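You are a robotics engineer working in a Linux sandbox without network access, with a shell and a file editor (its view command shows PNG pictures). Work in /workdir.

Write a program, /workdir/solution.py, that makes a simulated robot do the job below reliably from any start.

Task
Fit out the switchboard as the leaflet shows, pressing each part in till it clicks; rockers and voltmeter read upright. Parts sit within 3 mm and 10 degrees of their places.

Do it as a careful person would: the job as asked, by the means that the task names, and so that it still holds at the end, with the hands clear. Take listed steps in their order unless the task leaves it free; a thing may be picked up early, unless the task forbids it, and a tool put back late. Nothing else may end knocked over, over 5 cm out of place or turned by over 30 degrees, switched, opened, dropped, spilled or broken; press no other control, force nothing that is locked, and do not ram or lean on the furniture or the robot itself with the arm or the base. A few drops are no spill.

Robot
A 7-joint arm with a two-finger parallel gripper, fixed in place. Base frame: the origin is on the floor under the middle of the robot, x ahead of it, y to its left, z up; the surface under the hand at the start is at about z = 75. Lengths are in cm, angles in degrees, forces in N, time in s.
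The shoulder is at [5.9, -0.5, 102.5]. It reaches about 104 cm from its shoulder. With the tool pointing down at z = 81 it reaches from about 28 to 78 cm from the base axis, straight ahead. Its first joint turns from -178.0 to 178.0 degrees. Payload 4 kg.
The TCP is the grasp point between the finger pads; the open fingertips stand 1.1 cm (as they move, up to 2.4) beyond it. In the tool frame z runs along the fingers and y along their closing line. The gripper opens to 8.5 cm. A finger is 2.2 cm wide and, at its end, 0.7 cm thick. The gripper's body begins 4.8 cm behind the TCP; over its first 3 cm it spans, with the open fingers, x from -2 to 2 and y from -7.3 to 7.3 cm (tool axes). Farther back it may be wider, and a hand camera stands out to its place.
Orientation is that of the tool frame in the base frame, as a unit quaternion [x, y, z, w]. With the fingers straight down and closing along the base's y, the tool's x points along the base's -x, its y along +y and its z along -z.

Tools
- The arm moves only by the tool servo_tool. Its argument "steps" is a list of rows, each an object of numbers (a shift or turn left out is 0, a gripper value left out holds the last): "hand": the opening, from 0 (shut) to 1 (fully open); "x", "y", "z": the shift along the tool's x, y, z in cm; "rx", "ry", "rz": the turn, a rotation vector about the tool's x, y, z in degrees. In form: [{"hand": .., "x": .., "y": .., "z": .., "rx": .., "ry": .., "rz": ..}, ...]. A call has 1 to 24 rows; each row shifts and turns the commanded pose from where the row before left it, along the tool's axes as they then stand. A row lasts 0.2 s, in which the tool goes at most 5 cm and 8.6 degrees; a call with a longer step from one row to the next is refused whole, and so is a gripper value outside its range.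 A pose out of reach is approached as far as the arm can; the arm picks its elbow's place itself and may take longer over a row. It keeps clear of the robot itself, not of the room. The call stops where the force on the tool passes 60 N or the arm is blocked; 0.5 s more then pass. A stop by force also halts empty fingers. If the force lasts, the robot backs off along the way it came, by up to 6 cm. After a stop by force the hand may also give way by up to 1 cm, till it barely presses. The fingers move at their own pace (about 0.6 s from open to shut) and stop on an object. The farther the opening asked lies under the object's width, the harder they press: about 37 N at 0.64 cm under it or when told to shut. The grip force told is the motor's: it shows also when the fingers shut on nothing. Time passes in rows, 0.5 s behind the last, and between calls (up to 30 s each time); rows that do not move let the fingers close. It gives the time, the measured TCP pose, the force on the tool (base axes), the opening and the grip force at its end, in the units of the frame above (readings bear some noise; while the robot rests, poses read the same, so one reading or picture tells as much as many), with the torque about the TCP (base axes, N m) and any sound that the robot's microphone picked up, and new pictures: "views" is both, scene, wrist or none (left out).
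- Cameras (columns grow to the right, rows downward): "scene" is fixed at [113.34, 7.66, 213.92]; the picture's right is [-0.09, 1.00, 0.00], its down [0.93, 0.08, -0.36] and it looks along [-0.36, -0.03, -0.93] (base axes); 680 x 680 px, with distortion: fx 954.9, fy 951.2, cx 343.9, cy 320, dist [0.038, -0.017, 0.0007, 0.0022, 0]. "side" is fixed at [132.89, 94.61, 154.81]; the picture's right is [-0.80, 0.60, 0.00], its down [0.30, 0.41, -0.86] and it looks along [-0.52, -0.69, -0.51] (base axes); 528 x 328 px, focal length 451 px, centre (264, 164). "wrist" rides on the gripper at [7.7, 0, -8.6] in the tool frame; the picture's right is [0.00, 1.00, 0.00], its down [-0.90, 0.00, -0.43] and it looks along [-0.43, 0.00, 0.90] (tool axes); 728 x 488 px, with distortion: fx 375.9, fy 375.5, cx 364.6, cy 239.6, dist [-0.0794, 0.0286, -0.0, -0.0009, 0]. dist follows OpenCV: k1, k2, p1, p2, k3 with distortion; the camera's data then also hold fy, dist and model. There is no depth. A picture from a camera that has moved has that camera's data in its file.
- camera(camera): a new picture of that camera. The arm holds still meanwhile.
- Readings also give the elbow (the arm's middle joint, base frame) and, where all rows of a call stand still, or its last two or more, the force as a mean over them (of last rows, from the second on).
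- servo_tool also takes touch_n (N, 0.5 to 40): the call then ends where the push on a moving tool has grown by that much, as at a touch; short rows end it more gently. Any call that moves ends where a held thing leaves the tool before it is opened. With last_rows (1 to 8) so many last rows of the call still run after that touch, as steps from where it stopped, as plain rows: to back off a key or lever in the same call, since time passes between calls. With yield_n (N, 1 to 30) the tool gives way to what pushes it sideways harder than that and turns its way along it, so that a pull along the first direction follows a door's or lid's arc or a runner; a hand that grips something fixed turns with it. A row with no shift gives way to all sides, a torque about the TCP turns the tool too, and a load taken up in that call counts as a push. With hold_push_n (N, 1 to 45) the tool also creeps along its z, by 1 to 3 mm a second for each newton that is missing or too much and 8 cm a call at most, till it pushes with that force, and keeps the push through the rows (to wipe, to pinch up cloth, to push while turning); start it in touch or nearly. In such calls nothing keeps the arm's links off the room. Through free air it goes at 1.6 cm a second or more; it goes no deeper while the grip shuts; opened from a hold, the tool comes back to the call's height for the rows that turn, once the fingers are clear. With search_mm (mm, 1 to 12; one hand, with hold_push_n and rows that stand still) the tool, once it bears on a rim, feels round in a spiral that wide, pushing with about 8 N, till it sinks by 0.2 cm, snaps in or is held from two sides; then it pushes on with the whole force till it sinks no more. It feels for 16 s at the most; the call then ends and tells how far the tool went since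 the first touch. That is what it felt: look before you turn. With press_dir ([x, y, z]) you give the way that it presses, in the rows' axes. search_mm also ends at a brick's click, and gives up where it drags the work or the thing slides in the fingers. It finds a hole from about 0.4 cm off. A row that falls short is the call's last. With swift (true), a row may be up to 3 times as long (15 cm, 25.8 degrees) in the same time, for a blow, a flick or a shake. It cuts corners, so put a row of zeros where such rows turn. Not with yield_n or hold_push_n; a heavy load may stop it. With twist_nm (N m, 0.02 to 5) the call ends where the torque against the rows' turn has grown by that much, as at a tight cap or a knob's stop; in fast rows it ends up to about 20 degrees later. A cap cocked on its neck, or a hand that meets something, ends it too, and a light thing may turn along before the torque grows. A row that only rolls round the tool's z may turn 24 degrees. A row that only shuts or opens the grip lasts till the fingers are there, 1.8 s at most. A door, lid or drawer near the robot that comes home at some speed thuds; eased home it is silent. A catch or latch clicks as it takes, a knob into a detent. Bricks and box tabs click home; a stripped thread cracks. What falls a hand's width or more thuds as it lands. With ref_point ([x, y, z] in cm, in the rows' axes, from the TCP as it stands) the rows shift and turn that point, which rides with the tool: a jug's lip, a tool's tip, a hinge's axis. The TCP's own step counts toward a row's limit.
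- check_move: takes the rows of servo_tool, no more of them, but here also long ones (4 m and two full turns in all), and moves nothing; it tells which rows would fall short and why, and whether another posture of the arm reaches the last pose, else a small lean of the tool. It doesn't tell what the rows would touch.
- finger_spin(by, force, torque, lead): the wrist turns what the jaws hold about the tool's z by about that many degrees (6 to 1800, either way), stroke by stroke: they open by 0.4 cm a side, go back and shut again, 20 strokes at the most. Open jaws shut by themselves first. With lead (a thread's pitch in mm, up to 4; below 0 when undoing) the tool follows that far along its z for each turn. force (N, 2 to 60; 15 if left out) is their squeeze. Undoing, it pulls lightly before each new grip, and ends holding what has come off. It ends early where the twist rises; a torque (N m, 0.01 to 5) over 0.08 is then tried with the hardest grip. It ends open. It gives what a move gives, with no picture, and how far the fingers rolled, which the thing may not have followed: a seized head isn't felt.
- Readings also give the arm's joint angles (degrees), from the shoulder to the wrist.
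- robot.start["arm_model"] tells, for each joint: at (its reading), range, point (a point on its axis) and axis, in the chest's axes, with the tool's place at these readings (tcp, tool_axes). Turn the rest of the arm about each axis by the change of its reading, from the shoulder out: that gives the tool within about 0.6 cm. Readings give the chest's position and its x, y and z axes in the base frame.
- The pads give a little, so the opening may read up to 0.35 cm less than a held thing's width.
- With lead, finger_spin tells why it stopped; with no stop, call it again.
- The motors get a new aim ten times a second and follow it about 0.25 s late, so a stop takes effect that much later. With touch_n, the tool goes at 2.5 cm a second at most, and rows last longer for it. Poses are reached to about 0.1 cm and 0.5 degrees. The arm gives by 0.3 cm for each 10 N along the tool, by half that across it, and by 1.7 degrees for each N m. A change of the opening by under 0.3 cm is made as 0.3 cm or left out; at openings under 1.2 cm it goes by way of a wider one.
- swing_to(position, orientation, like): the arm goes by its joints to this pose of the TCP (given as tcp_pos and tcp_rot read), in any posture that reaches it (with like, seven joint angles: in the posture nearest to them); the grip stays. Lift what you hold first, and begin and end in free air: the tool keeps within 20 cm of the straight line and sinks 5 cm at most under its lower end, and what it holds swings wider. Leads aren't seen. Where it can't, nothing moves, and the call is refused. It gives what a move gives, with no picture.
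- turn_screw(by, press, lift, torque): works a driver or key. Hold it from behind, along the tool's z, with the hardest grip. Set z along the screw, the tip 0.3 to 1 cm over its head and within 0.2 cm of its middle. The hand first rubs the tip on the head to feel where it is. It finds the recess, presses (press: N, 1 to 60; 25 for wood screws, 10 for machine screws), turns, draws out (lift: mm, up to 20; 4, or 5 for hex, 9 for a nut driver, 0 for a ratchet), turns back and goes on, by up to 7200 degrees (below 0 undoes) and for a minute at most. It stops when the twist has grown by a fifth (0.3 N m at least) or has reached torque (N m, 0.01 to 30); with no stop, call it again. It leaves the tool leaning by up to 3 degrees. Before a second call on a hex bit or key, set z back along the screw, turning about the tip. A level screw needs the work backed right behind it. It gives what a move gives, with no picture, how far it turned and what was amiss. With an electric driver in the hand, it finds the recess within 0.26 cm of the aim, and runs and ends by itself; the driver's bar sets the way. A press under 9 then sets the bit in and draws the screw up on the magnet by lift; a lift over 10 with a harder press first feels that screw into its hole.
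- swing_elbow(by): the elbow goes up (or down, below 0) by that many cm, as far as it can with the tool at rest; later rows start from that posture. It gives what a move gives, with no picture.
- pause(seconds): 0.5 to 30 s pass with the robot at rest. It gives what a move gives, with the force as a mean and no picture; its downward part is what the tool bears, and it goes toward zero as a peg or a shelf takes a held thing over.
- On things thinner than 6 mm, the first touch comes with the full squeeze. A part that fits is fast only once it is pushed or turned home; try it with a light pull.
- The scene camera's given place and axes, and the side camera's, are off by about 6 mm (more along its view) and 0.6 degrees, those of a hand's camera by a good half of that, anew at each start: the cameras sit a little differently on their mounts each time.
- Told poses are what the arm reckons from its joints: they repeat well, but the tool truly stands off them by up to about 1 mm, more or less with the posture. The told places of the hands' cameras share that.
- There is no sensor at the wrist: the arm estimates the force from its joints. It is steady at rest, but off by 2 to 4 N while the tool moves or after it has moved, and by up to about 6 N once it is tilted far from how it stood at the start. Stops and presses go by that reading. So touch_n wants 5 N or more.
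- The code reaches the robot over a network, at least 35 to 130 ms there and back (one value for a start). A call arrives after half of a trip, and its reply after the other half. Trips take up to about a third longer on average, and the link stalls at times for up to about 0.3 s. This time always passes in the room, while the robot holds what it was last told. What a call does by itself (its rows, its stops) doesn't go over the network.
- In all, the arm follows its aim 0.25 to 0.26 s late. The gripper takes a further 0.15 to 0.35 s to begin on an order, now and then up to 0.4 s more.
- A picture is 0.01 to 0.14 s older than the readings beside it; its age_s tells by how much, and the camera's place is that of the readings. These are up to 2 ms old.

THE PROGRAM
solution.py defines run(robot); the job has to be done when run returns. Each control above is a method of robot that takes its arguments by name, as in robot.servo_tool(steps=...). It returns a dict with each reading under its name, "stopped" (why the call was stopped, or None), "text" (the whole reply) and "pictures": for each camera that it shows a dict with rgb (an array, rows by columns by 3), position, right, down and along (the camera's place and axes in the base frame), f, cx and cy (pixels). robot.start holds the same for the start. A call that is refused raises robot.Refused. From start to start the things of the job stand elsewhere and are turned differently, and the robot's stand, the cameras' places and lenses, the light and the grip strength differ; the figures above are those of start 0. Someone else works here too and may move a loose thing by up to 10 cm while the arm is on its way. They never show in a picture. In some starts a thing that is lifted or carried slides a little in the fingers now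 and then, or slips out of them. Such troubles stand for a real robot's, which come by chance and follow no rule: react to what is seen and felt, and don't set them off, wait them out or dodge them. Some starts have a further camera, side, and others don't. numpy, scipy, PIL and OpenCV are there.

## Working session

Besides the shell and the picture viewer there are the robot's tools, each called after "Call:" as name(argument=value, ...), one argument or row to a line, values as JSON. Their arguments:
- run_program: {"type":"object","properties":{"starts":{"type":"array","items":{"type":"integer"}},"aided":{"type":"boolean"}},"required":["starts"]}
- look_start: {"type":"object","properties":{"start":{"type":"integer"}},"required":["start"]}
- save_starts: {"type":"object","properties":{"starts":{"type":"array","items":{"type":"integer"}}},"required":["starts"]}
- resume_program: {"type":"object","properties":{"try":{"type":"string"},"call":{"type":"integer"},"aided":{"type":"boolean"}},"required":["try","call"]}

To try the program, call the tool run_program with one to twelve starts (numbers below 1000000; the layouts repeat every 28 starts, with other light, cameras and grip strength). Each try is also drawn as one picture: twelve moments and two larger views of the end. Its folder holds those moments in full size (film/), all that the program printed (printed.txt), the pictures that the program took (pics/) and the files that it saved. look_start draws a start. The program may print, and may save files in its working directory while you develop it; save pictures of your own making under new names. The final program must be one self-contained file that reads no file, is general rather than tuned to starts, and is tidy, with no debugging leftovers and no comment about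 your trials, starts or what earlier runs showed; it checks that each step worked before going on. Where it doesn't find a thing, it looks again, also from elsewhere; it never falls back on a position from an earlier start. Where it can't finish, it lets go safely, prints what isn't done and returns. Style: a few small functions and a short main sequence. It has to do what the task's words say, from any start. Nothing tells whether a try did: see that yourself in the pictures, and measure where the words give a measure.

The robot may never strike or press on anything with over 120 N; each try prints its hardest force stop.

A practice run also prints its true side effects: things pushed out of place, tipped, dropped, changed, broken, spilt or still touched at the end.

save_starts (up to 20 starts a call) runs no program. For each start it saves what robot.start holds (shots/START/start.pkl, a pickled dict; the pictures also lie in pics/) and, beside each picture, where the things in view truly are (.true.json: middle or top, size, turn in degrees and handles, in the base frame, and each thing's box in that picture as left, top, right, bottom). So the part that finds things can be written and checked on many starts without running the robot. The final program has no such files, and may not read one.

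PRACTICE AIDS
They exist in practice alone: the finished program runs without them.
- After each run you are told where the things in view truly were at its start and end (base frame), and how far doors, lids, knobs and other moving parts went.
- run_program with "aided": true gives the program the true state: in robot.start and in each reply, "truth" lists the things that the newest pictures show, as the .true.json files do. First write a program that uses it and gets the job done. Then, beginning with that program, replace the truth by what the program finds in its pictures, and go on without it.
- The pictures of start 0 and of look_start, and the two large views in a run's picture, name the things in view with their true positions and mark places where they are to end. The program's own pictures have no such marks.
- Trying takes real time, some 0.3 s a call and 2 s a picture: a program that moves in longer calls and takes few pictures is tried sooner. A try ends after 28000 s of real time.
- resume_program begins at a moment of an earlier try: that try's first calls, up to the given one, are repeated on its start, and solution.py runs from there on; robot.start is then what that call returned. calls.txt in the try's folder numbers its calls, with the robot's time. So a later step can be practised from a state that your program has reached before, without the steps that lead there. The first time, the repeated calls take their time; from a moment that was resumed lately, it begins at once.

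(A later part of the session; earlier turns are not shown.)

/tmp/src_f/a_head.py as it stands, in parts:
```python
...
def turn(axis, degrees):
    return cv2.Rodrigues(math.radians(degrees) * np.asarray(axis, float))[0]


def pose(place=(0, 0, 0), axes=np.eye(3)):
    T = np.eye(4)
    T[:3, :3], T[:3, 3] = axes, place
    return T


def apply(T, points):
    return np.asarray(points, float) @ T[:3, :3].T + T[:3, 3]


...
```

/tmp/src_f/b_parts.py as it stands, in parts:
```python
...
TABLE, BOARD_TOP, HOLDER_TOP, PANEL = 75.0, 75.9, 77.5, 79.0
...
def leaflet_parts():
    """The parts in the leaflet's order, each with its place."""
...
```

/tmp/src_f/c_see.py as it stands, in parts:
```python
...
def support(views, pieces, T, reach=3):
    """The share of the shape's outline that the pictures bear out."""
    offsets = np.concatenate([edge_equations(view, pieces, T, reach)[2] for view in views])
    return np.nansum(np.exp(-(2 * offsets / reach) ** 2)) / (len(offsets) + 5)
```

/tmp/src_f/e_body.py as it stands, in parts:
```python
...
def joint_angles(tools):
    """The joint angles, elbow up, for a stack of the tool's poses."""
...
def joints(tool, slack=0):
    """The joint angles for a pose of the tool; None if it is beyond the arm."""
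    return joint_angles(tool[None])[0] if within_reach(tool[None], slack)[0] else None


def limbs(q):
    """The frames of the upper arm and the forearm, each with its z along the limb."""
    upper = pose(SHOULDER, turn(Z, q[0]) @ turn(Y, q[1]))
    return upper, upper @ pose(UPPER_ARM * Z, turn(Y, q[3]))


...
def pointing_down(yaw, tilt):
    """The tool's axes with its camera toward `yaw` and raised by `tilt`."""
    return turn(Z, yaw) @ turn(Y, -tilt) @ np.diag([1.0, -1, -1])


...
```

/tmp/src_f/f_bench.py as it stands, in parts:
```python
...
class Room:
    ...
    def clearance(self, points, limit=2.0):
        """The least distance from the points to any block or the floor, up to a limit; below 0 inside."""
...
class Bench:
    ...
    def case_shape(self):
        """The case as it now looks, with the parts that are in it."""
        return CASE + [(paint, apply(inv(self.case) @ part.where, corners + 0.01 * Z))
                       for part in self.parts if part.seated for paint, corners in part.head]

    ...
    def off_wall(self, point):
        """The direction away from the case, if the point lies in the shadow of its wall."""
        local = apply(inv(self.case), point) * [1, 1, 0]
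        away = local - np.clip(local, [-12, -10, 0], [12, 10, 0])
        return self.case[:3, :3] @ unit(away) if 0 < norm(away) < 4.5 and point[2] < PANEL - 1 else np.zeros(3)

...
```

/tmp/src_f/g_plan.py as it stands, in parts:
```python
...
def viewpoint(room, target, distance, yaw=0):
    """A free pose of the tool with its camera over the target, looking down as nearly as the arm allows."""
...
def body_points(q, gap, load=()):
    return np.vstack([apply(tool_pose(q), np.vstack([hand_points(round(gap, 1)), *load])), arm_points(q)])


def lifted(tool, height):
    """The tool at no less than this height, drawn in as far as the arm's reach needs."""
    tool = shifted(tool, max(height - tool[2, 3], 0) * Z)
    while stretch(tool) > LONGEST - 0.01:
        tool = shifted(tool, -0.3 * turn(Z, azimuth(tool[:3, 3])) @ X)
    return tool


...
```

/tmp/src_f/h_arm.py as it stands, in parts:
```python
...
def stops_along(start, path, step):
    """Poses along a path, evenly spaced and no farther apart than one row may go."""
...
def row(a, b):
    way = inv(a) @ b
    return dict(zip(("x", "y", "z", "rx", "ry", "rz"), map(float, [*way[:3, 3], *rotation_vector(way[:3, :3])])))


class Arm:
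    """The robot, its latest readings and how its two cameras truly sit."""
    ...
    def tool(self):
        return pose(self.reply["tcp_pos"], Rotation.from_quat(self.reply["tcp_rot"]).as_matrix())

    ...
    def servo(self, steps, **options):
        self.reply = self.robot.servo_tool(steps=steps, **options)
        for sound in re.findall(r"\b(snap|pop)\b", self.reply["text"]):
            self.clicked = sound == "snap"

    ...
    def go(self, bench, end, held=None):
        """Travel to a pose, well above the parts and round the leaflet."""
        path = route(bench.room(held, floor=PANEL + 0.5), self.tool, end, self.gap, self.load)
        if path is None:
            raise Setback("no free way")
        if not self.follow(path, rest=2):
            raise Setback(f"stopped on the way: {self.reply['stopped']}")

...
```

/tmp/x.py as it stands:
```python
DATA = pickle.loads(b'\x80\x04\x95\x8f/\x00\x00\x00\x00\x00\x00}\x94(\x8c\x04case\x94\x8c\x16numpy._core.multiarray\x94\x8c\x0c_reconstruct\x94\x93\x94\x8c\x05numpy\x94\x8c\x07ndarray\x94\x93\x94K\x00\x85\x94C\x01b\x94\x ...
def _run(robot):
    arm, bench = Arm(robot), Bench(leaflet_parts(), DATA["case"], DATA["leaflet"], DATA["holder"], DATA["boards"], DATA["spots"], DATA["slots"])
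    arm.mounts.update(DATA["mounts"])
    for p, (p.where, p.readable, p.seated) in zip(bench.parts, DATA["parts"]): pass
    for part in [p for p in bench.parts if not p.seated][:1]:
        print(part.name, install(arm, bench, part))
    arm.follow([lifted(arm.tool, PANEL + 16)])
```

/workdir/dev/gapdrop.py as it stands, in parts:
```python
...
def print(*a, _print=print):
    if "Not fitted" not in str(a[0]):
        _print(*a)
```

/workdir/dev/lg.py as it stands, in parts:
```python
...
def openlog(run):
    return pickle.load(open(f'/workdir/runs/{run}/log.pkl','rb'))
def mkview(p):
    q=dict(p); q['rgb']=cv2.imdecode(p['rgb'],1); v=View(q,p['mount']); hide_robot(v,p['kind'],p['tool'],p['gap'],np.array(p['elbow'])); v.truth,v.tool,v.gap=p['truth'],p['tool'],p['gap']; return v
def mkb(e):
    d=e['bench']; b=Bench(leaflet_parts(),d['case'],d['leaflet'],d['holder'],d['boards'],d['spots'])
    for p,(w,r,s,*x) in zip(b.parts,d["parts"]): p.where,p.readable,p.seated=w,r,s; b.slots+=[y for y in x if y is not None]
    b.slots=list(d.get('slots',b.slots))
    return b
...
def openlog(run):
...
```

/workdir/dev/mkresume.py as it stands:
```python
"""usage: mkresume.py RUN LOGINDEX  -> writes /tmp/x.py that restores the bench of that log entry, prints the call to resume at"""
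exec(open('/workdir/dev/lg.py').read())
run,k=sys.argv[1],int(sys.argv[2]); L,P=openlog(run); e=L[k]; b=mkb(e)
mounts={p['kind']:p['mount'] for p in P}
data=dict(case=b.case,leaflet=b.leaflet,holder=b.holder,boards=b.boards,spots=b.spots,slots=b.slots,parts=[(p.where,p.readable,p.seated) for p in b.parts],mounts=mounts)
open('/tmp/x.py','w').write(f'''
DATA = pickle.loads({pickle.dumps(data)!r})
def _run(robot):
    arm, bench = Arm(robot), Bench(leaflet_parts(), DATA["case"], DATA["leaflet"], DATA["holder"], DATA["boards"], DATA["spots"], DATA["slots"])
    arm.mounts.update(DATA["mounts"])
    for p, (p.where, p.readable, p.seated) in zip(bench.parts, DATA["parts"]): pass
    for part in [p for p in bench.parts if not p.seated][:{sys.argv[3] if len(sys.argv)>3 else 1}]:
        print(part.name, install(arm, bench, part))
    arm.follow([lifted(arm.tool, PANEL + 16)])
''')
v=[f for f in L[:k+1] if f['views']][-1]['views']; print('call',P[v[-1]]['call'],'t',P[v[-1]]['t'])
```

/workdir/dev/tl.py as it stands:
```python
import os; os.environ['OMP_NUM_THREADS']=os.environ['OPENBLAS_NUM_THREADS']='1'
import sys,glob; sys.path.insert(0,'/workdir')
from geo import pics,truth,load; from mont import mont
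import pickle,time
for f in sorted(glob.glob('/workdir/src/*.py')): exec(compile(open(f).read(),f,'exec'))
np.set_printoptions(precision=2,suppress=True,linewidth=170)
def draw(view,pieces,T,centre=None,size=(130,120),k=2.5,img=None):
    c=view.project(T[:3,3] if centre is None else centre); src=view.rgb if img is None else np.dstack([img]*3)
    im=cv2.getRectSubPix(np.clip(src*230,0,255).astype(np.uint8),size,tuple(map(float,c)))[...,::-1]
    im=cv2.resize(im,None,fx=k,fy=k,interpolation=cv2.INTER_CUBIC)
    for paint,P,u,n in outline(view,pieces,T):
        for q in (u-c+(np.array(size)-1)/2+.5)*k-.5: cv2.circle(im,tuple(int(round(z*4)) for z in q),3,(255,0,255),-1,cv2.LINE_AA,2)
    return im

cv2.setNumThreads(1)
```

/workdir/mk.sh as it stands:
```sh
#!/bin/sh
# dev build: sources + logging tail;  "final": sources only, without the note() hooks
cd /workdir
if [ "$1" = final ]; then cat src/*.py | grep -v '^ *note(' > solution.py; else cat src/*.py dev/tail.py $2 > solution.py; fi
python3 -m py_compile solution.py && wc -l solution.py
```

Call:
resume_program(
  try="034_start104",
  call=375,
)

```text
start 104: the program ran to its end; ended at 631 s after 2 calls; force stops 0; side effects: none; picture: runs/035_start104/film.png
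truly, at the start (base frame, cm): switchboard case middle [62.0, 3.6, 77.3], turned 90.0 degrees; round voltmeter middle [58.0, -26.0, 77.4], turned 90.0 degrees; black power outlet middle [66.9, -15.0, 77.4], turned 79.0 degrees; red outlet cap middle [65.5, -22.0, 76.8], turned 90.0 degrees; green rocker middle [48.8, -16.5, 77.1], turned 74.0 degrees; white rocker middle [52.2, -28.5, 77.1], turned 93.0 degrees; blue rocker middle [49.9, -23.3, 77.1], turned -17.0 degrees; red rocker middle [55.5, -18.2, 77.1], turned -1.0 degrees; yellow rocker middle [51.7, -34.6, 77.1], turned -46.0 degrees; orange breaker middle [58.0, 35.3, 77.5], turned 88.0 degrees; orange breaker middle [57.8, 26.5, 77.5], turned 88.0 degrees; red breaker middle [57.7, 22.1, 77.5], turned 88.0 degrees; red breaker middle [58.2, 39.7, 77.5], turned 88.0 degrees; blue breaker middle [57.9, 30.9, 77.5], turned 88.0 degrees; clear breaker cover middle [44.6, 40.4, 76.8], turned 54.0 degrees; breaker board middle [57.9, 30.9, 76.2], turned 88.0 degrees
truly, at the end (base frame, cm): switchboard case middle [62.0, 3.6, 77.3], turned 90.0 degrees; round voltmeter middle [58.0, -26.0, 77.4], turned 90.0 degrees; black power outlet middle [66.9, -15.0, 77.4], turned 79.0 degrees; red outlet cap middle [65.5, -22.0, 76.8], turned 90.0 degrees; green rocker middle [48.8, -16.5, 77.1], turned 74.0 degrees; white rocker middle [52.2, -28.5, 77.1], turned 93.0 degrees; blue rocker middle [49.9, -23.3, 77.1], turned -17.0 degrees; red rocker middle [55.5, -18.2, 77.1], turned -1.0 degrees; yellow rocker middle [51.7, -34.6, 77.1], turned -46.0 degrees; orange breaker middle [68.4, -0.8, 79.2], turned 90.0 degrees; orange breaker middle [68.4, -5.2, 79.2], turned 90.0 degrees; red breaker middle [68.5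, 8.0, 79.2], turned 90.0 degrees; red breaker middle [68.4, 3.6, 79.2], turned 91.0 degrees; blue breaker middle [57.8, 30.7, 77.5], turned -92.0 degrees; clear breaker cover middle [44.6, 40.4, 76.8], turned 54.0 degrees; breaker board middle [57.8, 30.7, 76.2], turned 88.0 degrees
start [55.88 30.6  83.09] [ 57.2  46.2   8.9 115.8 -66.2 -37.8  17.2] model [  51.1    46.12    0.    115.51  112.77   43.4  -158.95] 619.0
lifted [55.87 30.65 99.98] [  58.8   24.9   10.6  109.7 -101.6  -35.3   63.7] model [  51.11   24.9     0.    109.36   81.29   39.78 -117.68] 620.7
clock: 630.9
tcp_pos: [55.9, 30.66, 100.03]
tcp_rot: [0.895, -0.018, 0.445, 0.004]
contact_force: [-0.4, 0.8, 0.7]
ft_torque: [-0.28, -0.08, -0.23]
finger_gap: 8.51
grasp_force: 0.0
joint angles: [51.6, 24.9, 0.6, 109.2, 81.0, 39.7, -117.6]
elbow: [17.5, 13.62, 140.59]
chest position: [0.03, -0.0, 102.48]
chest axes: [[1.0, 0.0, 0.0], [0.0, 1.0, 0.0], [0.0, 0.0, 1.0]]
swung [ 55.9   30.66 100.03] [  51.6   24.9    0.6  109.2   81.    39.7 -117.6] model [  51.19   24.96    0.    109.3    81.38   40.   -117.99] 630.9
t 630.9 pics 0
```

```bash
cd /workdir && python dev/mkresume.py 034_start104 84 && python - <<'EOF'
s=open('/tmp/x.py').read()
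head=s[:s.index('def _run')]
open('/tmp/flip2.py','w').write(head+'''
MODE = [0]
def follow(self, path, step=4.2, rest=0, **options):
    stops = [self.tool, *stops_along(self.tool, path, step)]
    rows = [row(a, b) for a, b in zip(stops, stops[1:])]
    count = 12 if MODE[0] == 0 or options or joint_angles(np.array(stops))[:, 5].min() > 55 else 3
    for first in range(0, len(rows), count):
        self.servo(rows[first:first + count] + [{}] * rest * (first + count >= len(rows)), **options)
        if self.reply["stopped"]:
            return False
        LEAST.append(self.reply["joint angles"][5])
        sag = limbs(joint_angles(self.tool[None])[0])[1][2, 3] - self.reply["elbow"][2]
        if not options and sag > (2 if count == 12 or MODE[0] == 1 else 0.7):
            self.reply = self.robot.swing_elbow(by=30)
    return True
Arm.follow = follow
LEAST = []

def _run(robot):
    arm, bench = Arm(robot), Bench(leaflet_parts(), DATA["case"], DATA["leaflet"], DATA["holder"], DATA["boards"], DATA["spots"], DATA["slots"])
    for p, (p.where, p.readable, p.seated) in zip(bench.parts, DATA["parts"]): pass
    room = bench.room(floor=PANEL + 0.5)
    def unflip():
        if arm.reply["joint angles"][5] < 0:
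            arm.follow([lifted(arm.tool, 113)])
            q = joint_angles(arm.tool[None])[0]
            try:
                arm.reply = robot.swing_to(position=arm.reply["tcp_pos"], orientation=arm.reply["tcp_rot"], like=q.tolist())
            except robot.Refused as e:
                print("refused", q, e)
            if arm.reply["joint angles"][5] < 0:
                print("still flipped", q, arm.reply["joint angles"])
                return False
        return True
    rng = np.random.default_rng(1)
    goals = []
    while len(goals) < 16:
        az, r = rng.uniform(-30, 35), rng.uniform(50, 68)
        T = pose([r * math.cos(math.radians(az)), r * math.sin(math.radians(az)), 86], pointing_down(az + rng.uniform(-70, 70), rng.uniform(35, 60)) @ turn(Z, rng.choice([0, 180])))
        q = joints(T)
        if q is not None and q[5] < 45 and room.clearance(body_points(q, 8.5)) > 1.5:
            goals.append(T)
    home = viewpoint(bench.room(), bench.case[:3, 3], 19.5)
    for MODE[0] in (0, 1, 2):
        out = []
        for T in goals:
            for G in (home, T, home):
                if not unflip():
                    return
                del LEAST[:]
                try:
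                    arm.go(bench, G)
                except Setback as e:
                    print(e)
                if G is T or (out and len(out[-1]) == 2 and LEAST):
                    least = int(min(LEAST + [arm.reply["joint angles"][5]]))
                    out.append([int(joint_angles(T[None])[0][5]), least]) if G is T else out[-1].append(least)
                if norm(arm.tool[:3, 3] - G[:3, 3]) > 0.5:
                    print("short", norm(arm.tool[:3, 3] - G[:3, 3]).round(1), arm.reply["joint angles"])
        print(MODE, out, robot.n, arm.reply["clock"])
''')
EOF
./mk.sh dev /tmp/flip2.py
```

```text
call 386 t 636.0
1846 solution.py
```

Call:
resume_program(
  try="034_start104",
  call=375,
)

```text
start 104: the program ran to its end; ended at 1465 s after 553 calls; force stops 0; side effects: none; picture: runs/036_start104/film.png
truly, at the start (base frame, cm): switchboard case middle [62.0, 3.6, 77.3], turned 90.0 degrees; round voltmeter middle [58.0, -26.0, 77.4], turned 90.0 degrees; black power outlet middle [66.9, -15.0, 77.4], turned 79.0 degrees; red outlet cap middle [65.5, -22.0, 76.8], turned 90.0 degrees; green rocker middle [48.8, -16.5, 77.1], turned 74.0 degrees; white rocker middle [52.2, -28.5, 77.1], turned 93.0 degrees; blue rocker middle [49.9, -23.3, 77.1], turned -17.0 degrees; red rocker middle [55.5, -18.2, 77.1], turned -1.0 degrees; yellow rocker middle [51.7, -34.6, 77.1], turned -46.0 degrees; orange breaker middle [58.0, 35.3, 77.5], turned 88.0 degrees; orange breaker middle [57.8, 26.5, 77.5], turned 88.0 degrees; red breaker middle [57.7, 22.1, 77.5], turned 88.0 degrees; red breaker middle [58.2, 39.7, 77.5], turned 88.0 degrees; blue breaker middle [57.9, 30.9, 77.5], turned 88.0 degrees; clear breaker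 cover middle [44.6, 40.4, 76.8], turned 54.0 degrees; breaker board middle [57.9, 30.9, 76.2], turned 88.0 degrees
truly, at the end (base frame, cm): switchboard case middle [62.0, 3.6, 77.3], turned 90.0 degrees; round voltmeter middle [58.0, -26.0, 77.4], turned 90.0 degrees; black power outlet middle [66.9, -15.0, 77.4], turned 79.0 degrees; red outlet cap middle [65.5, -22.0, 76.8], turned 90.0 degrees; green rocker middle [48.8, -16.5, 77.1], turned 74.0 degrees; white rocker middle [52.2, -28.5, 77.1], turned 93.0 degrees; blue rocker middle [49.9, -23.3, 77.1], turned -17.0 degrees; red rocker middle [55.5, -18.2, 77.1], turned -1.0 degrees; yellow rocker middle [51.7, -34.6, 77.1], turned -46.0 degrees; orange breaker middle [68.4, -0.8, 79.2], turned 90.0 degrees; orange breaker middle [68.4, -5.2, 79.2], turned 90.0 degrees; red breaker middle [68.5, 8.0, 79.2], turned 90.0 degrees; red breaker middle [68.4, 3.6, 79.2], turned 91.0 degrees; blue breaker middle [57.8, 30.7, 77.5], turned -92.0 degrees; clear breaker cover middle [44.6, 40.4, 76.8], turned 54.0 degrees; switchboard leaflet middle [31.4, -7.3, 88.3], turned 88.0 degrees
[0] [[44, 40, 23], [34, 0, 22], [32, -22, 30], [29, 37, 30], [28, 8, 24], [30, 26, 24], [32, -25, 36], [44, 51, 38], [30, 13, 25], [43, 30, 23], [44, -19, 21], [23, -35, 22], [37, 21, 22], [27, 21, 23], [40, 26, 21], [33, 34, 22]] 101 884.3
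[1] [[44, 35, 22], [34, 11, 35], [32, 27, 29], [29, 36, 35], [28, 9, 21], [30, 24, 25], [32, -15, 34], [44, 38, 36], [30, 17, 22], [43, 33, 23], [44, 6, 22], [23, 8, 9], [37, 24, 23], [27, 18, 23], [40, 26, 22], [33, 32, 21]] 319 1170.2
[2] [[44, 35, 22], [34, 12, 32], [32, 24, 26], [29, 35, 28], [28, 13, 22], [30, 29, 23], [32, 18, 22], [44, 2, 36], [30, 13, 22], [43, 28, 23], [44, 10, 22], [23, 15, 16], [37, 26, 25], [27, 16, 23], [40, 27, 23], [33, 31, 22]] 553 1464.8
t 1464.8 pics 0
```

```bash
cd /workdir && grep -n "INJECTED blue" runs/034_start107/trace.txt && awk '/INJECTED blue/{f=1} f' runs/034_start107/trace.txt | cut -c1-200 | head -90
```

```text
278: 422.7 INJECTED blue breaker
 422.7 INJECTED blue breaker
 423.9    #267 servo_tool n=1  p=[ 60.22 -41.11  85.77] F=[ 2.1  0.6 -1. ] gap=0.0 el=122 j3=-17 j7=77 
 423.9 SETBACK blue breaker <run_path>.Setback: it slipped out
 425.1    #268 servo_tool n=1  p=[ 60.22 -41.11  85.77] F=[ 2.   0.6 -1.1] gap=3.49 el=122 j3=-17 j7=77 
 425.8    #269 servo_tool n=1  p=[ 60.22 -41.11  86.04] F=[ 1.8  0.8 -1.1] gap=3.49 el=122 j3=-17 j7=77 
 427.5    #270 servo_tool n=1  p=[ 60.21 -41.11  86.03] F=[ 2.   0.8 -1.2] gap=8.53 el=122 j3=-17 j7=77 
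 429.7    #271 servo_tool n=8  p=[ 53.44 -37.35  85.12] F=[1.1 0.4 0.4] gap=8.53 el=131 j3=-27 j7=67 
 431.4    #273 servo_tool n=5  p=[ 55.79 -47.44  85.14] F=[ 1.   0.4 -1.7] gap=8.53 el=126 j3=-23 j7=65 
 431.4 update 58 blue breaker size 22 cpu 0.5 seen [ 0.06 -0.06  0.05] tilt 90/90 yaw 3/96
 433.3    #275 servo_tool n=4  p=[ 61.56 -48.15  83.82] F=[ 1.2 -0.4  0.1] gap=8.53 el=121 j3=-22 j7=63 
 435.0    #277 servo_tool n=5  p=[ 58.68 -38.09  83.85] F=[1.7 0.3 0.3] gap=8.53 el=128 j3=-25 j7=66 
 435.0 update 59 blue breaker size 22 cpu 0.5 seen [ 0.   -0.06  0.05] tilt 90/90 yaw 30/96
 435.0 PLAN 60 blue breaker ROUGH Z w3.6+1.5 tilt 15>15 readable False tip [0.08 0.55 0.38] pick [ 62.13 -45.24  77.67] place [ 67.52 -38.47  78.57] cpu 1.0
 437.8    #279 servo_tool n=1  p=[ 58.68 -38.1   83.83] F=[1.4 0.3 0.4] gap=5.12 el=128 j3=-25 j7=66 
 440.8    #280 servo_tool n=12  p=[ 61.06 -42.28  83.59] F=[ 2.   0.9 -0.9] gap=5.12 el=123 j3=11 j7=-25 
 443.0    #281 servo_tool n=8  p=[ 62.1  -45.19  80.66] F=[2.3 0.7 0.4] gap=5.12 el=118 j3=24 j7=-65 
 443.0 hover 61 sup 0.90 [ 0.   -0.06  0.05] tilt 90/90 yaw 30/96
 443.0 refit 62 [-0.01 -0.05  0.05] tilt 90/90 yaw 101/96
 444.9    #283 servo_tool n=6 {'touch_n': 7} p=[ 62.08 -45.29  77.64] F=[1.5 0.  1.2] gap=5.12 el=117 j3=24 j7=-66 
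 446.5    #284 servo_tool n=1  p=[ 62.19 -45.3   78.26] F=[0.4 1.8 6.7] gap=0.0 el=117 j3=24 j7=-66 
 446.5 SETBACK blue breaker <run_path>.Setback: the grip is 0.0 cm wide
 448.3    #285 servo_tool n=1  p=[ 62.19 -45.32  78.24] F=[2.4 0.8 0.1] gap=5.17 el=117 j3=24 j7=-66 
 450.1    #286 servo_tool n=6  p=[ 62.09 -45.23  85.47] F=[ 3.7  0.1 -0.9] gap=5.17 el=120 j3=24 j7=-65 
 451.2    #287 servo_tool n=1  p=[ 62.12 -45.23  85.47] F=[ 3.3  0.3 -0.5] gap=8.53 el=120 j3=24 j7=-65 
 452.9    #288 servo_tool n=5  p=[ 59.76 -36.39  83.77] F=[ 2.5  0.8 -0.1] gap=8.53 el=128 j3=28 j7=-63 
 454.6    #290 servo_tool n=5  p=[ 70.27 -35.37  83.81] F=[ 2.1  0.8 -1.4] gap=8.53 el=122 j3=26 j7=-61 
 454.6 update 63 blue breaker size 22 cpu 0.5 seen [ 0.09 -0.05  0.05] tilt 90/90 yaw 8/161
 454.6 PLAN 64 blue breaker ROUGH Y w3.3+1.5 tilt 15>15 readable False tip [ 0.08 -0.25  0.73] pick [ 61.78 -45.55  77.7 ] place [ 67.5  -38.61  78.6 ] cpu 1.4
 457.8    #292 servo_tool n=1  p=[ 70.26 -35.43  83.83] F=[ 2.1  0.9 -1.1] gap=4.84 el=122 j3=26 j7=-61 
 460.8    #293 servo_tool n=12  p=[ 62.71 -43.87  83.3 ] F=[1.7 0.3 0.4] gap=4.84 el=122 j3=-8 j7=42 
 462.3    #294 servo_tool n=5  p=[ 61.83 -45.58  80.73] F=[ 1.7  2.  -0.4] gap=4.84 el=120 j3=-14 j7=62 
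 462.3 hover 65 sup 0.85 [ 0.09 -0.05  0.05] tilt 90/90 yaw 8/161
 462.3 refit 66 [ 0.1  -0.05  0.05] tilt 90/90 yaw 159/161
 464.4    #296 servo_tool n=7 {'touch_n': 7} p=[ 61.77 -45.58  77.63] F=[1.3 0.4 1.5] gap=4.84 el=119 j3=-14 j7=62 
 465.8    #297 servo_tool n=1  p=[ 61.68 -45.79  78.15] F=[-0.6 -1.7  7.1] gap=0.0 el=119 j3=-14 j7=62 
 465.8 SETBACK blue breaker <run_path>.Setback: the grip is 0.0 cm wide
 467.6    #298 servo_tool n=1  p=[ 61.66 -45.76  78.11] F=[ 1.6 -0.2  0. ] gap=4.89 el=119 j3=-13 j7=62 
 469.4    #299 servo_tool n=6  p=[ 61.75 -45.6   85.46] F=[ 2.1 -0.6  0. ] gap=4.89 el=122 j3=-14 j7=61 
 470.7    #300 servo_tool n=1  p=[ 61.74 -45.61  85.45] F=[ 2.3 -0.8  0.5] gap=8.53 el=122 j3=-14 j7=61 
 473.3    #301 servo_tool n=10  p=[ 57.65 -42.73  83.89] F=[ 2.1 -0.8 -0.6] gap=8.53 el=132 j3=5 j7=7 
 475.0    #303 servo_tool n=5  p=[ 63.5  -34.29  83.76] F=[ 2.3  0.8 -0.2] gap=8.53 el=132 j3=4 j7=6 
 475.0 update 67 blue breaker size 22 cpu 0.5 seen [ 0.09 -0.06  0.05] tilt 90/90 yaw 17/173
 475.0 PLAN 68 blue breaker mat Y w2.0+1.5 tilt 7>8 readable False tip [-0.05  0.    1.16] pick [ 63.12 -46.75  77.71] place [ 11.81 -61.96  77.71] cpu 2.3
 479.4    #305 servo_tool n=1  p=[ 63.5  -34.31  83.76] F=[ 2.3  0.8 -0.2] gap=3.51 el=132 j3=4 j7=6 
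 482.6    #306 servo_tool n=12  p=[ 64.99 -42.34  84.13] F=[ 2.3  0.8 -0.2] gap=3.51 el=124 j3=26 j7=-68 
 485.6    #307 servo_tool n=12  p=[ 63.09 -46.76  80.81] F=[ 1.1 -1.1 -0.8] gap=3.51 el=116 j3=35 j7=-136 
 485.6 hover 69 sup 0.67 [ 0.09 -0.06  0.05] tilt 90/90 yaw 17/173
 485.6 refit 70 [ 0.1  -0.04  0.05] tilt 90/90 yaw 155/173
 487.7    #309 servo_tool n=7 {'touch_n': 7} p=[ 63.17 -46.74  78.01] F=[0.2 0.  4.8] gap=3.56 el=115 j3=35 j7=-134 
 487.7 SETBACK blue breaker <run_path>.Setback: the fingers met something
 489.3    #310 servo_tool n=1  p=[ 63.14 -46.73  78.  ] F=[ 2.1 -1.  -0.8] gap=4.52 el=115 j3=34 j7=-134 
 491.2    #311 servo_tool n=6  p=[ 63.1  -46.72  85.5 ] F=[ 1.5  0.  -1. ] gap=4.52 el=118 j3=35 j7=-138 
 492.5    #312 servo_tool n=1  p=[ 63.13 -46.73  85.49] F=[ 2.   0.9 -0.2] gap=8.53 el=117 j3=35 j7=-138 
 495.7    #313 servo_tool n=12  p=[ 63.17 -48.01  84.88] F=[ 1.6 -0.7  0.4] gap=8.53 el=119 j3=20 j7=-45 
 498.6    #314 servo_tool n=12  p=[ 62.73 -49.93  84.01] F=[ 2.4 -0.1  0.3] gap=8.53 el=120 j3=4 j7=48 
 500.2    #315 servo_tool n=5  p=[ 62.57 -50.57  83.81] F=[ 0.8 -1.4 -0.2] gap=8.53 el=120 j3=-1 j7=70 
 501.9    #317 servo_tool n=5  p=[ 59.97 -40.37  83.87] F=[ 2.1 -1.1 -1.2] gap=8.53 el=128 j3=-5 j7=78 
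 501.9 update 71 blue breaker size 22 cpu 0.5 seen [ 0.1  -0.09  0.05] tilt 90/90 yaw 9/173
 501.9 PLAN 72 blue breaker mat Y w2.0+1.5 tilt 7>8 readable False tip [-0.05  0.    1.16] pick [ 63.12 -46.77  77.71] place [ 11.81 -61.96  77.71] cpu 2.4
 506.1    #319 servo_tool n=1  p=[ 59.97 -40.36  83.89] F=[ 2.1 -1.  -1.3] gap=3.56 el=128 j3=-5 j7=78 
 509.3    #320 servo_tool n=12  p=[ 62.02 -42.87  84.42] F=[ 1.   0.8 -0.9] gap=3.56 el=124 j3=19 j7=-10 
 512.2    #321 servo_tool n=12  p=[ 63.02 -45.74  83.14] F=[0.8 0.9 1.5] gap=3.56 el=118 j3=35 j7=-102 
 514.2    #322 servo_tool n=7  p=[ 63.14 -46.75  80.67] F=[ 2.3 -1.3 -0.1] gap=3.56 el=115 j3=42 j7=-133 
 514.2 hover 73 sup 0.65 [ 0.1  -0.09  0.05] tilt 90/90 yaw 9/173
 514.2 refit 74 [ 0.1  -0.03  0.05] tilt 90/90 yaw 153/173
 516.6    #324 servo_tool n=7 {'touch_n': 7} p=[ 63.11 -46.7   78.02] F=[1.8 1.  1.2] gap=3.56 el=114 j3=41 j7=-133 stopped in row 7: the force on the tool changed by as much as was asked; the command
 517.6    #325 servo_tool n=2 {'touch_n': 7} p=[ 63.1  -46.74  78.  ] F=[-0.1  2.   6. ] gap=3.6 el=114 j3=41 j7=-133 
 517.6 SETBACK blue breaker <run_path>.Setback: the fingers met something
 519.0    #326 servo_tool n=1  p=[ 63.06 -46.72  77.98] F=[ 1.8  0.8 -0.1] gap=4.56 el=114 j3=41 j7=-133 
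 520.9    #327 servo_tool n=6  p=[ 63.16 -46.68  85.55] F=[ 2.7 -0.6  0.4] gap=4.56 el=117 j3=41 j7=-137 
 522.2    #328 servo_tool n=1  p=[ 63.12 -46.7   85.51] F=[ 2.5 -0.4  0.7] gap=8.53 el=117 j3=41 j7=-137 
 525.2    #329 servo_tool n=12  p=[ 61.28 -40.22  84.17] F=[2.  1.1 0.3] gap=8.53 el=124 j3=41 j7=-64 
 527.0    #330 swing_elbow n=0 {'by': 30} p=[ 61.28 -40.22  84.15] F=[ 1.6  0.9 -0.1] gap=8.53 el=126 j3=18 j7=-79 
 528.4    #331 servo_tool n=4  p=[ 61.12 -38.7   83.88] F=[ 3.4 -0.2  0.7] gap=8.53 el=128 j3=16 j7=-70 
 530.1    #333 servo_tool n=5  p=[ 71.65 -37.92  83.76] F=[2.9 0.6 0.5] gap=8.53 el=120 j3=12 j7=-66 
 530.1 update 75 blue breaker size 22 cpu 0.5 seen [ 0.08 -0.05  0.05] tilt 90/90 yaw 165/173
 530.1 PLAN 76 blue breaker mat Y w2.0+1.5 tilt 8>8 readable False tip [-0.05  0.    1.16] pick [ 63.11 -46.72  77.71] place [ 11.81 -61.96  77.71] cpu 2.5
 534.6    #335 servo_tool n=1  p=[ 71.65 -37.93  83.76] F=[2.8 0.5 0.5] gap=3.56 el=120 j3=12 j7=-66 
 537.7    #336 servo_tool n=12  p=[ 64.56 -44.98  83.43] F=[2.9 0.1 0.4] gap=3.56 el=118 j3=14 j7=-125 
 539.5    #337 servo_tool n=6  p=[ 63.09 -46.78  80.7 ] F=[ 2.1 -0.1 -0.5] gap=3.56 el=117 j3=14 j7=-140 
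 539.5 hover 77 sup 0.71 [ 0.08 -0.05  0.05] tilt 90/90 yaw 165/173
 539.5 refit 78 [ 0.1  -0.03  0.05] tilt 90/90 yaw 146/173
 541.8    #339 servo_tool n=7 {'touch_n': 7} p=[ 63.13 -46.63  78.  ] F=[2.  0.2 2.1] gap=3.56 el=116 j3=14 j7=-141 stopped in row 7: the force on the tool changed by as much as was asked; the command
 542.6    #340 servo_tool n=1 {'touch_n': 7} p=[ 63.16 -46.71  77.98] F=[-0.8  1.8  6.5] gap=3.6 el=116 j3=14 j7=-140 
 542.6 SETBACK blue breaker <run_path>.Setback: the fingers met something
 544.2    #341 servo_tool n=1  p=[ 63.14 -46.69  77.98] F=[1.9 0.6 0. ] gap=4.56 el=116 j3=14 j7=-140 
 546.0    #342 servo_tool n=6  p=[ 63.13 -46.7   85.44] F=[ 0.9 -0.7 -0.1] gap=4.56 el=118 j3=14 j7=-142 
 547.3    #343 servo_tool n=1  p=[ 63.14 -46.68  85.49] F=[ 0.6 -0.7  0.3] gap=8.53 el=118 j3=14 j7=-142 
 550.4    #344 servo_tool n=12  p=[ 61.95 -46.93  84.63] F=[2.6 0.7 0.9] gap=8.53 el=126 j3=1 j7=-57 
 552.9    #345 servo_tool n=10  p=[ 59.15 -44.85  83.85] F=[2.9 0.6 0.2] gap=8.53 el=130 j3=-11 j7=-12 
```

```bash
cd /workdir && cat > /tmp/t.py <<'EOF'
exec(open('/workdir/dev/lg.py').read())
L,P=openlog('034_start107')
last=None
for i,p in enumerate(P):
    for t in p['truth']:
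        if t['name']=='switchboard case':
            c=(tuple(np.round(t['centre'],1)),round(t['yaw']))
            if c!=last: print(i,p['t'],p['call'],c); last=c
for k in (68,72):
    e=L[k]; b=mkb(e); f=[f for f in L[:k] if f['views']][-1]
    for i in f['views']:
        v=mkview(P[i]); print(k,i,'case support',support([v],b.case_shape(),b.case,8))
    print(b.off_wall(b.parts[e['part']].centre), apply(inv(b.case),b.parts[e['part']].centre), [apply(inv(B),b.parts[e['part']].centre) for B in b.boards])
ims=[cv2.imdecode(P[L[k]['views'][-1]]['rgb'],1)[...,::-1] for k in (61,65,69,73)]
cv2.imwrite('/tmp/m.png',np.vstack([np.hstack(ims[:2]),np.hstack(ims[2:])]))
EOF
python /tmp/t.py
```

```text
0 6.5 5 ((np.float64(46.5), np.float64(-51.8), np.float64(77.3)), 48)
14 83.4 48 ((np.float64(44.0), np.float64(-50.3), np.float64(77.3)), 47)
68 64 case support 0.8079722932940967
68 65 case support 0.8168145027788667
[0.86 0.51 0.  ] [ 15.34 -10.97  -3.65] [array([-15.46,  -9.31,  -0.55]), array([42.24, -8.48, -0.55])]
72 67 case support 0.7340539919840209
72 68 case support 0.6793198850786428
[0.86 0.51 0.  ] [ 15.32 -10.99  -3.65] [array([-15.47,  -9.33,  -0.55]), array([42.22, -8.5 , -0.55])]
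```

View /tmp/m.png

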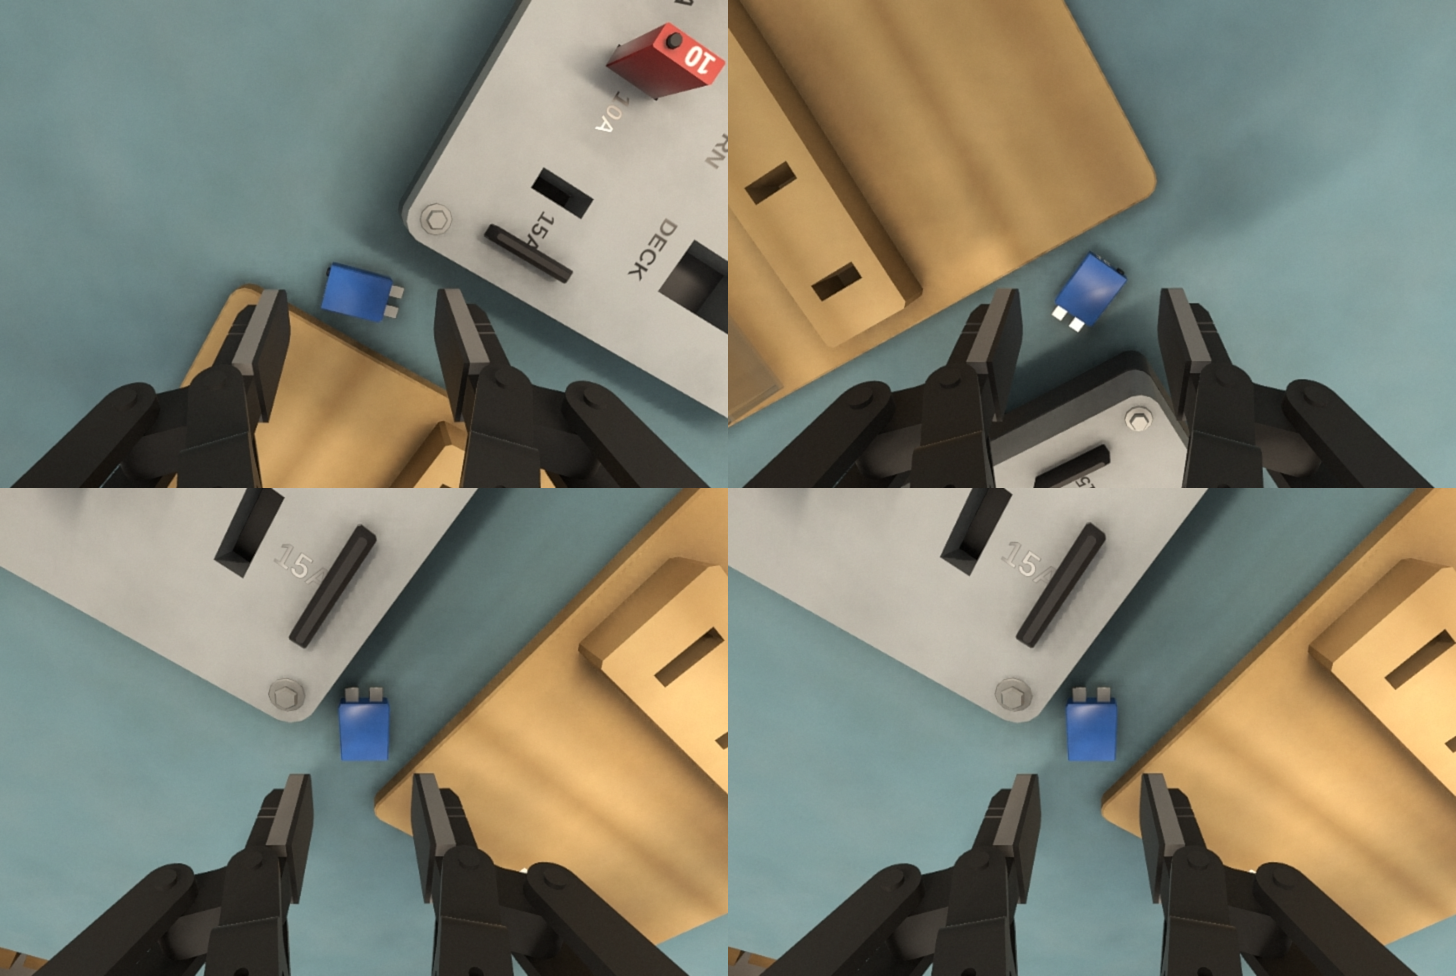

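```bash
cd /workdir && cat src/a_head.py | sed -n 1,30p; cat src/b_parts.py
```

```text
"""Fit out the pontoon switchboard as its leaflet shows.

Each part is found by fitting its shape to hand-camera pictures, stood up on a
free spot of the mat if it lies, set over its place and pressed in till it clicks.
Lengths are in cm and angles in degrees; a pose is a 4 x 4 matrix in the base frame.
"""
import itertools
import math
import re
from collections import namedtuple
from contextlib import suppress
from dataclasses import dataclass, field
from functools import lru_cache

import cv2
import numpy as np
from numpy.linalg import inv, norm
from scipy.spatial.transform import Rotation

# ---------------------------------------------------------------- geometry

X, Y, Z = np.eye(3)


def unit(v):
    return np.asarray(v, float) / norm(v)


def turn(axis, degrees):
    return cv2.Rodrigues(math.radians(degrees) * np.asarray(axis, float))[0]

# ---------------------------------------------------------------- the things of the job

TABLE, BOARD_TOP, HOLDER_TOP, PANEL = 75.0, 75.9, 77.5, 79.0
PITCH, ROCKER_ROW, BREAKER_ROW, ROUND_ROW = 4.4, 0.4, -6.4, 6.8    # places on the panel; its +y reads as up
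LEAFLET_LEAN = turn(X, 63)
BUTTON = np.array([0, 0.55, 1.87])    # the dark button on a breaker

# A shape is a list of convex pieces, each a paint (None if it hardly shows) and its corners.
CASE = ([("light", np.vstack([disc(2, 0, at=(x, y)) for x in (-11.5, 11.5) for y in (-9.5, 9.5)]))]
        + [("dark", disc(2.96, 0.001, at=(x, ROUND_ROW))) for x in (-5, 5)]
        + [("dark", slab(2.12, 3.67, 0.001, at=(k * PITCH, ROCKER_ROW))) for k in range(-2, 3)]
        + [("dark", slab(0.76, 2.06, 0.001, at=(k * PITCH, BREAKER_ROW))) for k in range(-2, 3)])
BOARD = [("wood", slab(24, 26, -0.9, 0))]
LEAFLET = [("white", slab(42, 29.7, 0, 0.01, at=(0, 14.85)) @ LEAFLET_LEAN.T)]


# A way to take a part: the line the fingers close along, the width there, the points that the pads
# can bear on, and whether it will do to press the part in.
Grip = namedtuple("Grip", "axis width zone firm")


@dataclass(eq=False)
class Part:
    """A part's own origin lies where it comes to bear, and its z points out of its seat."""
    name: str
    kind: str
    pieces: list
    grips: list
    lying: list              # the directions in it that can point up while it lies on its side
    seat: tuple              # on the panel
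    spins: tuple             # the turns about its z in which it may be seated
    where: np.ndarray = None
    readable: bool = True    # False while it is not known which way up it reads
    misses: list = field(default_factory=list)    # where the fingers have shut on nothing
    seated: bool = False
    setbacks: int = 0

    @property
    def corners(self):
        return np.vstack([corners for _, corners in self.pieces])

    @property
    def middle(self):
        return (self.corners.min(0) + self.corners.max(0)) / 2

    @property
    def centre(self):
        return apply(self.where, self.middle)

    @property
    def head(self):
        """The pieces that still show when it stands in a hole."""
        return [(paint, np.maximum(c, [-99, -99, 0])) for paint, c in self.pieces if c[:, 2].max() > 0]


def face(low, high):
    """Points spread evenly between two corners."""
    return np.array(list(itertools.product(*[np.unique(np.linspace(a, b, 7)) for a, b in zip(low, high)])))


def tipped(leans, spins):
    return [turn(Z, spin) @ turn(Y, lean) @ Z for lean in leans for spin in spins]


def round_part(name, pieces, leans, seat, spins):
    corners = np.vstack([c for _, c in pieces])
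    low, (radius, _, top) = corners[:, 2].min(), corners.max(0)
    rim = face((0, -0.2, 0.1), (0, 0.2, top - 0.05))
    grips = [Grip(turn(Z, a) @ X, 2 * radius, rim @ turn(Z, a).T, True) for a in range(0, 180, 15)]
    grips.append(Grip(Z, top - low, face((-0.9, -0.9, 0), (0.9, 0.9, 0)) + (top + low) / 2 * Z, False))
    return Part(name, name, pieces, grips, tipped(leans, range(0, 360, 15)), seat, spins)


def rocker(colour, slot):
    paddle = np.vstack([slab(2.25, 3.95, 0.34), slab(2.25, 0, 1.05, at=(0, -1.97)), slab(2.25, 0.7, 1.5, at=(0, 1.62))])
    pieces = [("black", slab(2.1, 3.56, -1.78, 0)), (colour, slab(2.5, 4.36, 0, 0.34)), (colour, paddle)]
    grips = [Grip(X, 2.4, face((0, -1, 0.3), (0, 1, 1.25)), True),
             Grip(Y, 4.3, face((-1.05, 0, 0), (1.05, 0, 0.9)), True),
             Grip(Z, 3.2, face((-1, -0.4, -0.15), (1, 1.7, -0.15)), False)]
    return Part(f"{colour} rocker", "rocker", pieces, grips, tipped([82], (0, 180)), (slot * PITCH, ROCKER_ROW, 0), (0,))


def breaker(colour, slot):
    grips = [Grip(X, 0.7, face((0, -0.95, 0.5), (0, 0.95, 1.8)), True), Grip(Y, 2.0, face((-0.3, 0, 0.5), (0.3, 0, 1.8)), True)]
    pieces = [*[("metal", slab(0.1, 0.55, -1.45, -0.85, at=(0, y))) for y in (-0.47, 0.47)],
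              ("dark", BUTTON + disc(0.42, 0)), (colour, slab(0.7, 2, -0.85, 1.85))]
    return Part(f"{colour} breaker", "breaker", pieces, grips, [X, -X, Y, -Y], (slot * PITCH, BREAKER_ROW, 0), (0, 180))


def cover():
    grips = [Grip(Y, 3.8, face((x - 1, 0, 1), (x + 1, 0, 2.7)), x == 0) for x in (0, -2, 2, -4, 4)]
    pieces = [(None, np.vstack([slab(23.3, 3.8, 0, 2.8), slab(8, 3.8, 0, 2.8)])), ("smoke", slab(23.3, 3.8, 2.81))]
    return Part("cover", "cover", pieces, grips, [], (0, BREAKER_ROW, 0), (0, 180))


def leaflet_parts():
    """The parts in the leaflet's order, each with its place."""
    any_spin, body = tuple(range(0, 360, 15)), ("black", disc(2.86, -1.76, 0))
    dial = [body, ("metal", disc(3.7, 0, 1.2)), ("white", disc(3.5, 1.21))]
    return [round_part("voltmeter", dial, [76], (-5, ROUND_ROW, 0), (0,)),
            round_part("outlet", [body, ("black", disc(3.68, 0, 1.2))], [76], (5, ROUND_ROW, 0), any_spin),
            round_part("cap", [("red", disc(2.05, -0.85, 0)), ("red", disc(3.28, 0, 1.02))], [54, 90], (5, ROUND_ROW, 1.2), any_spin),
            *[rocker(colour, k - 2) for k, colour in enumerate(["green", "white", "blue", "red", "yellow"])],
            *[breaker(colour, k - 2) for k, colour in enumerate(["orange", "orange", "red", "red", "blue"])],
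            cover()]


def one_of(kind):
    return next(part for part in leaflet_parts() if part.kind == kind)
```

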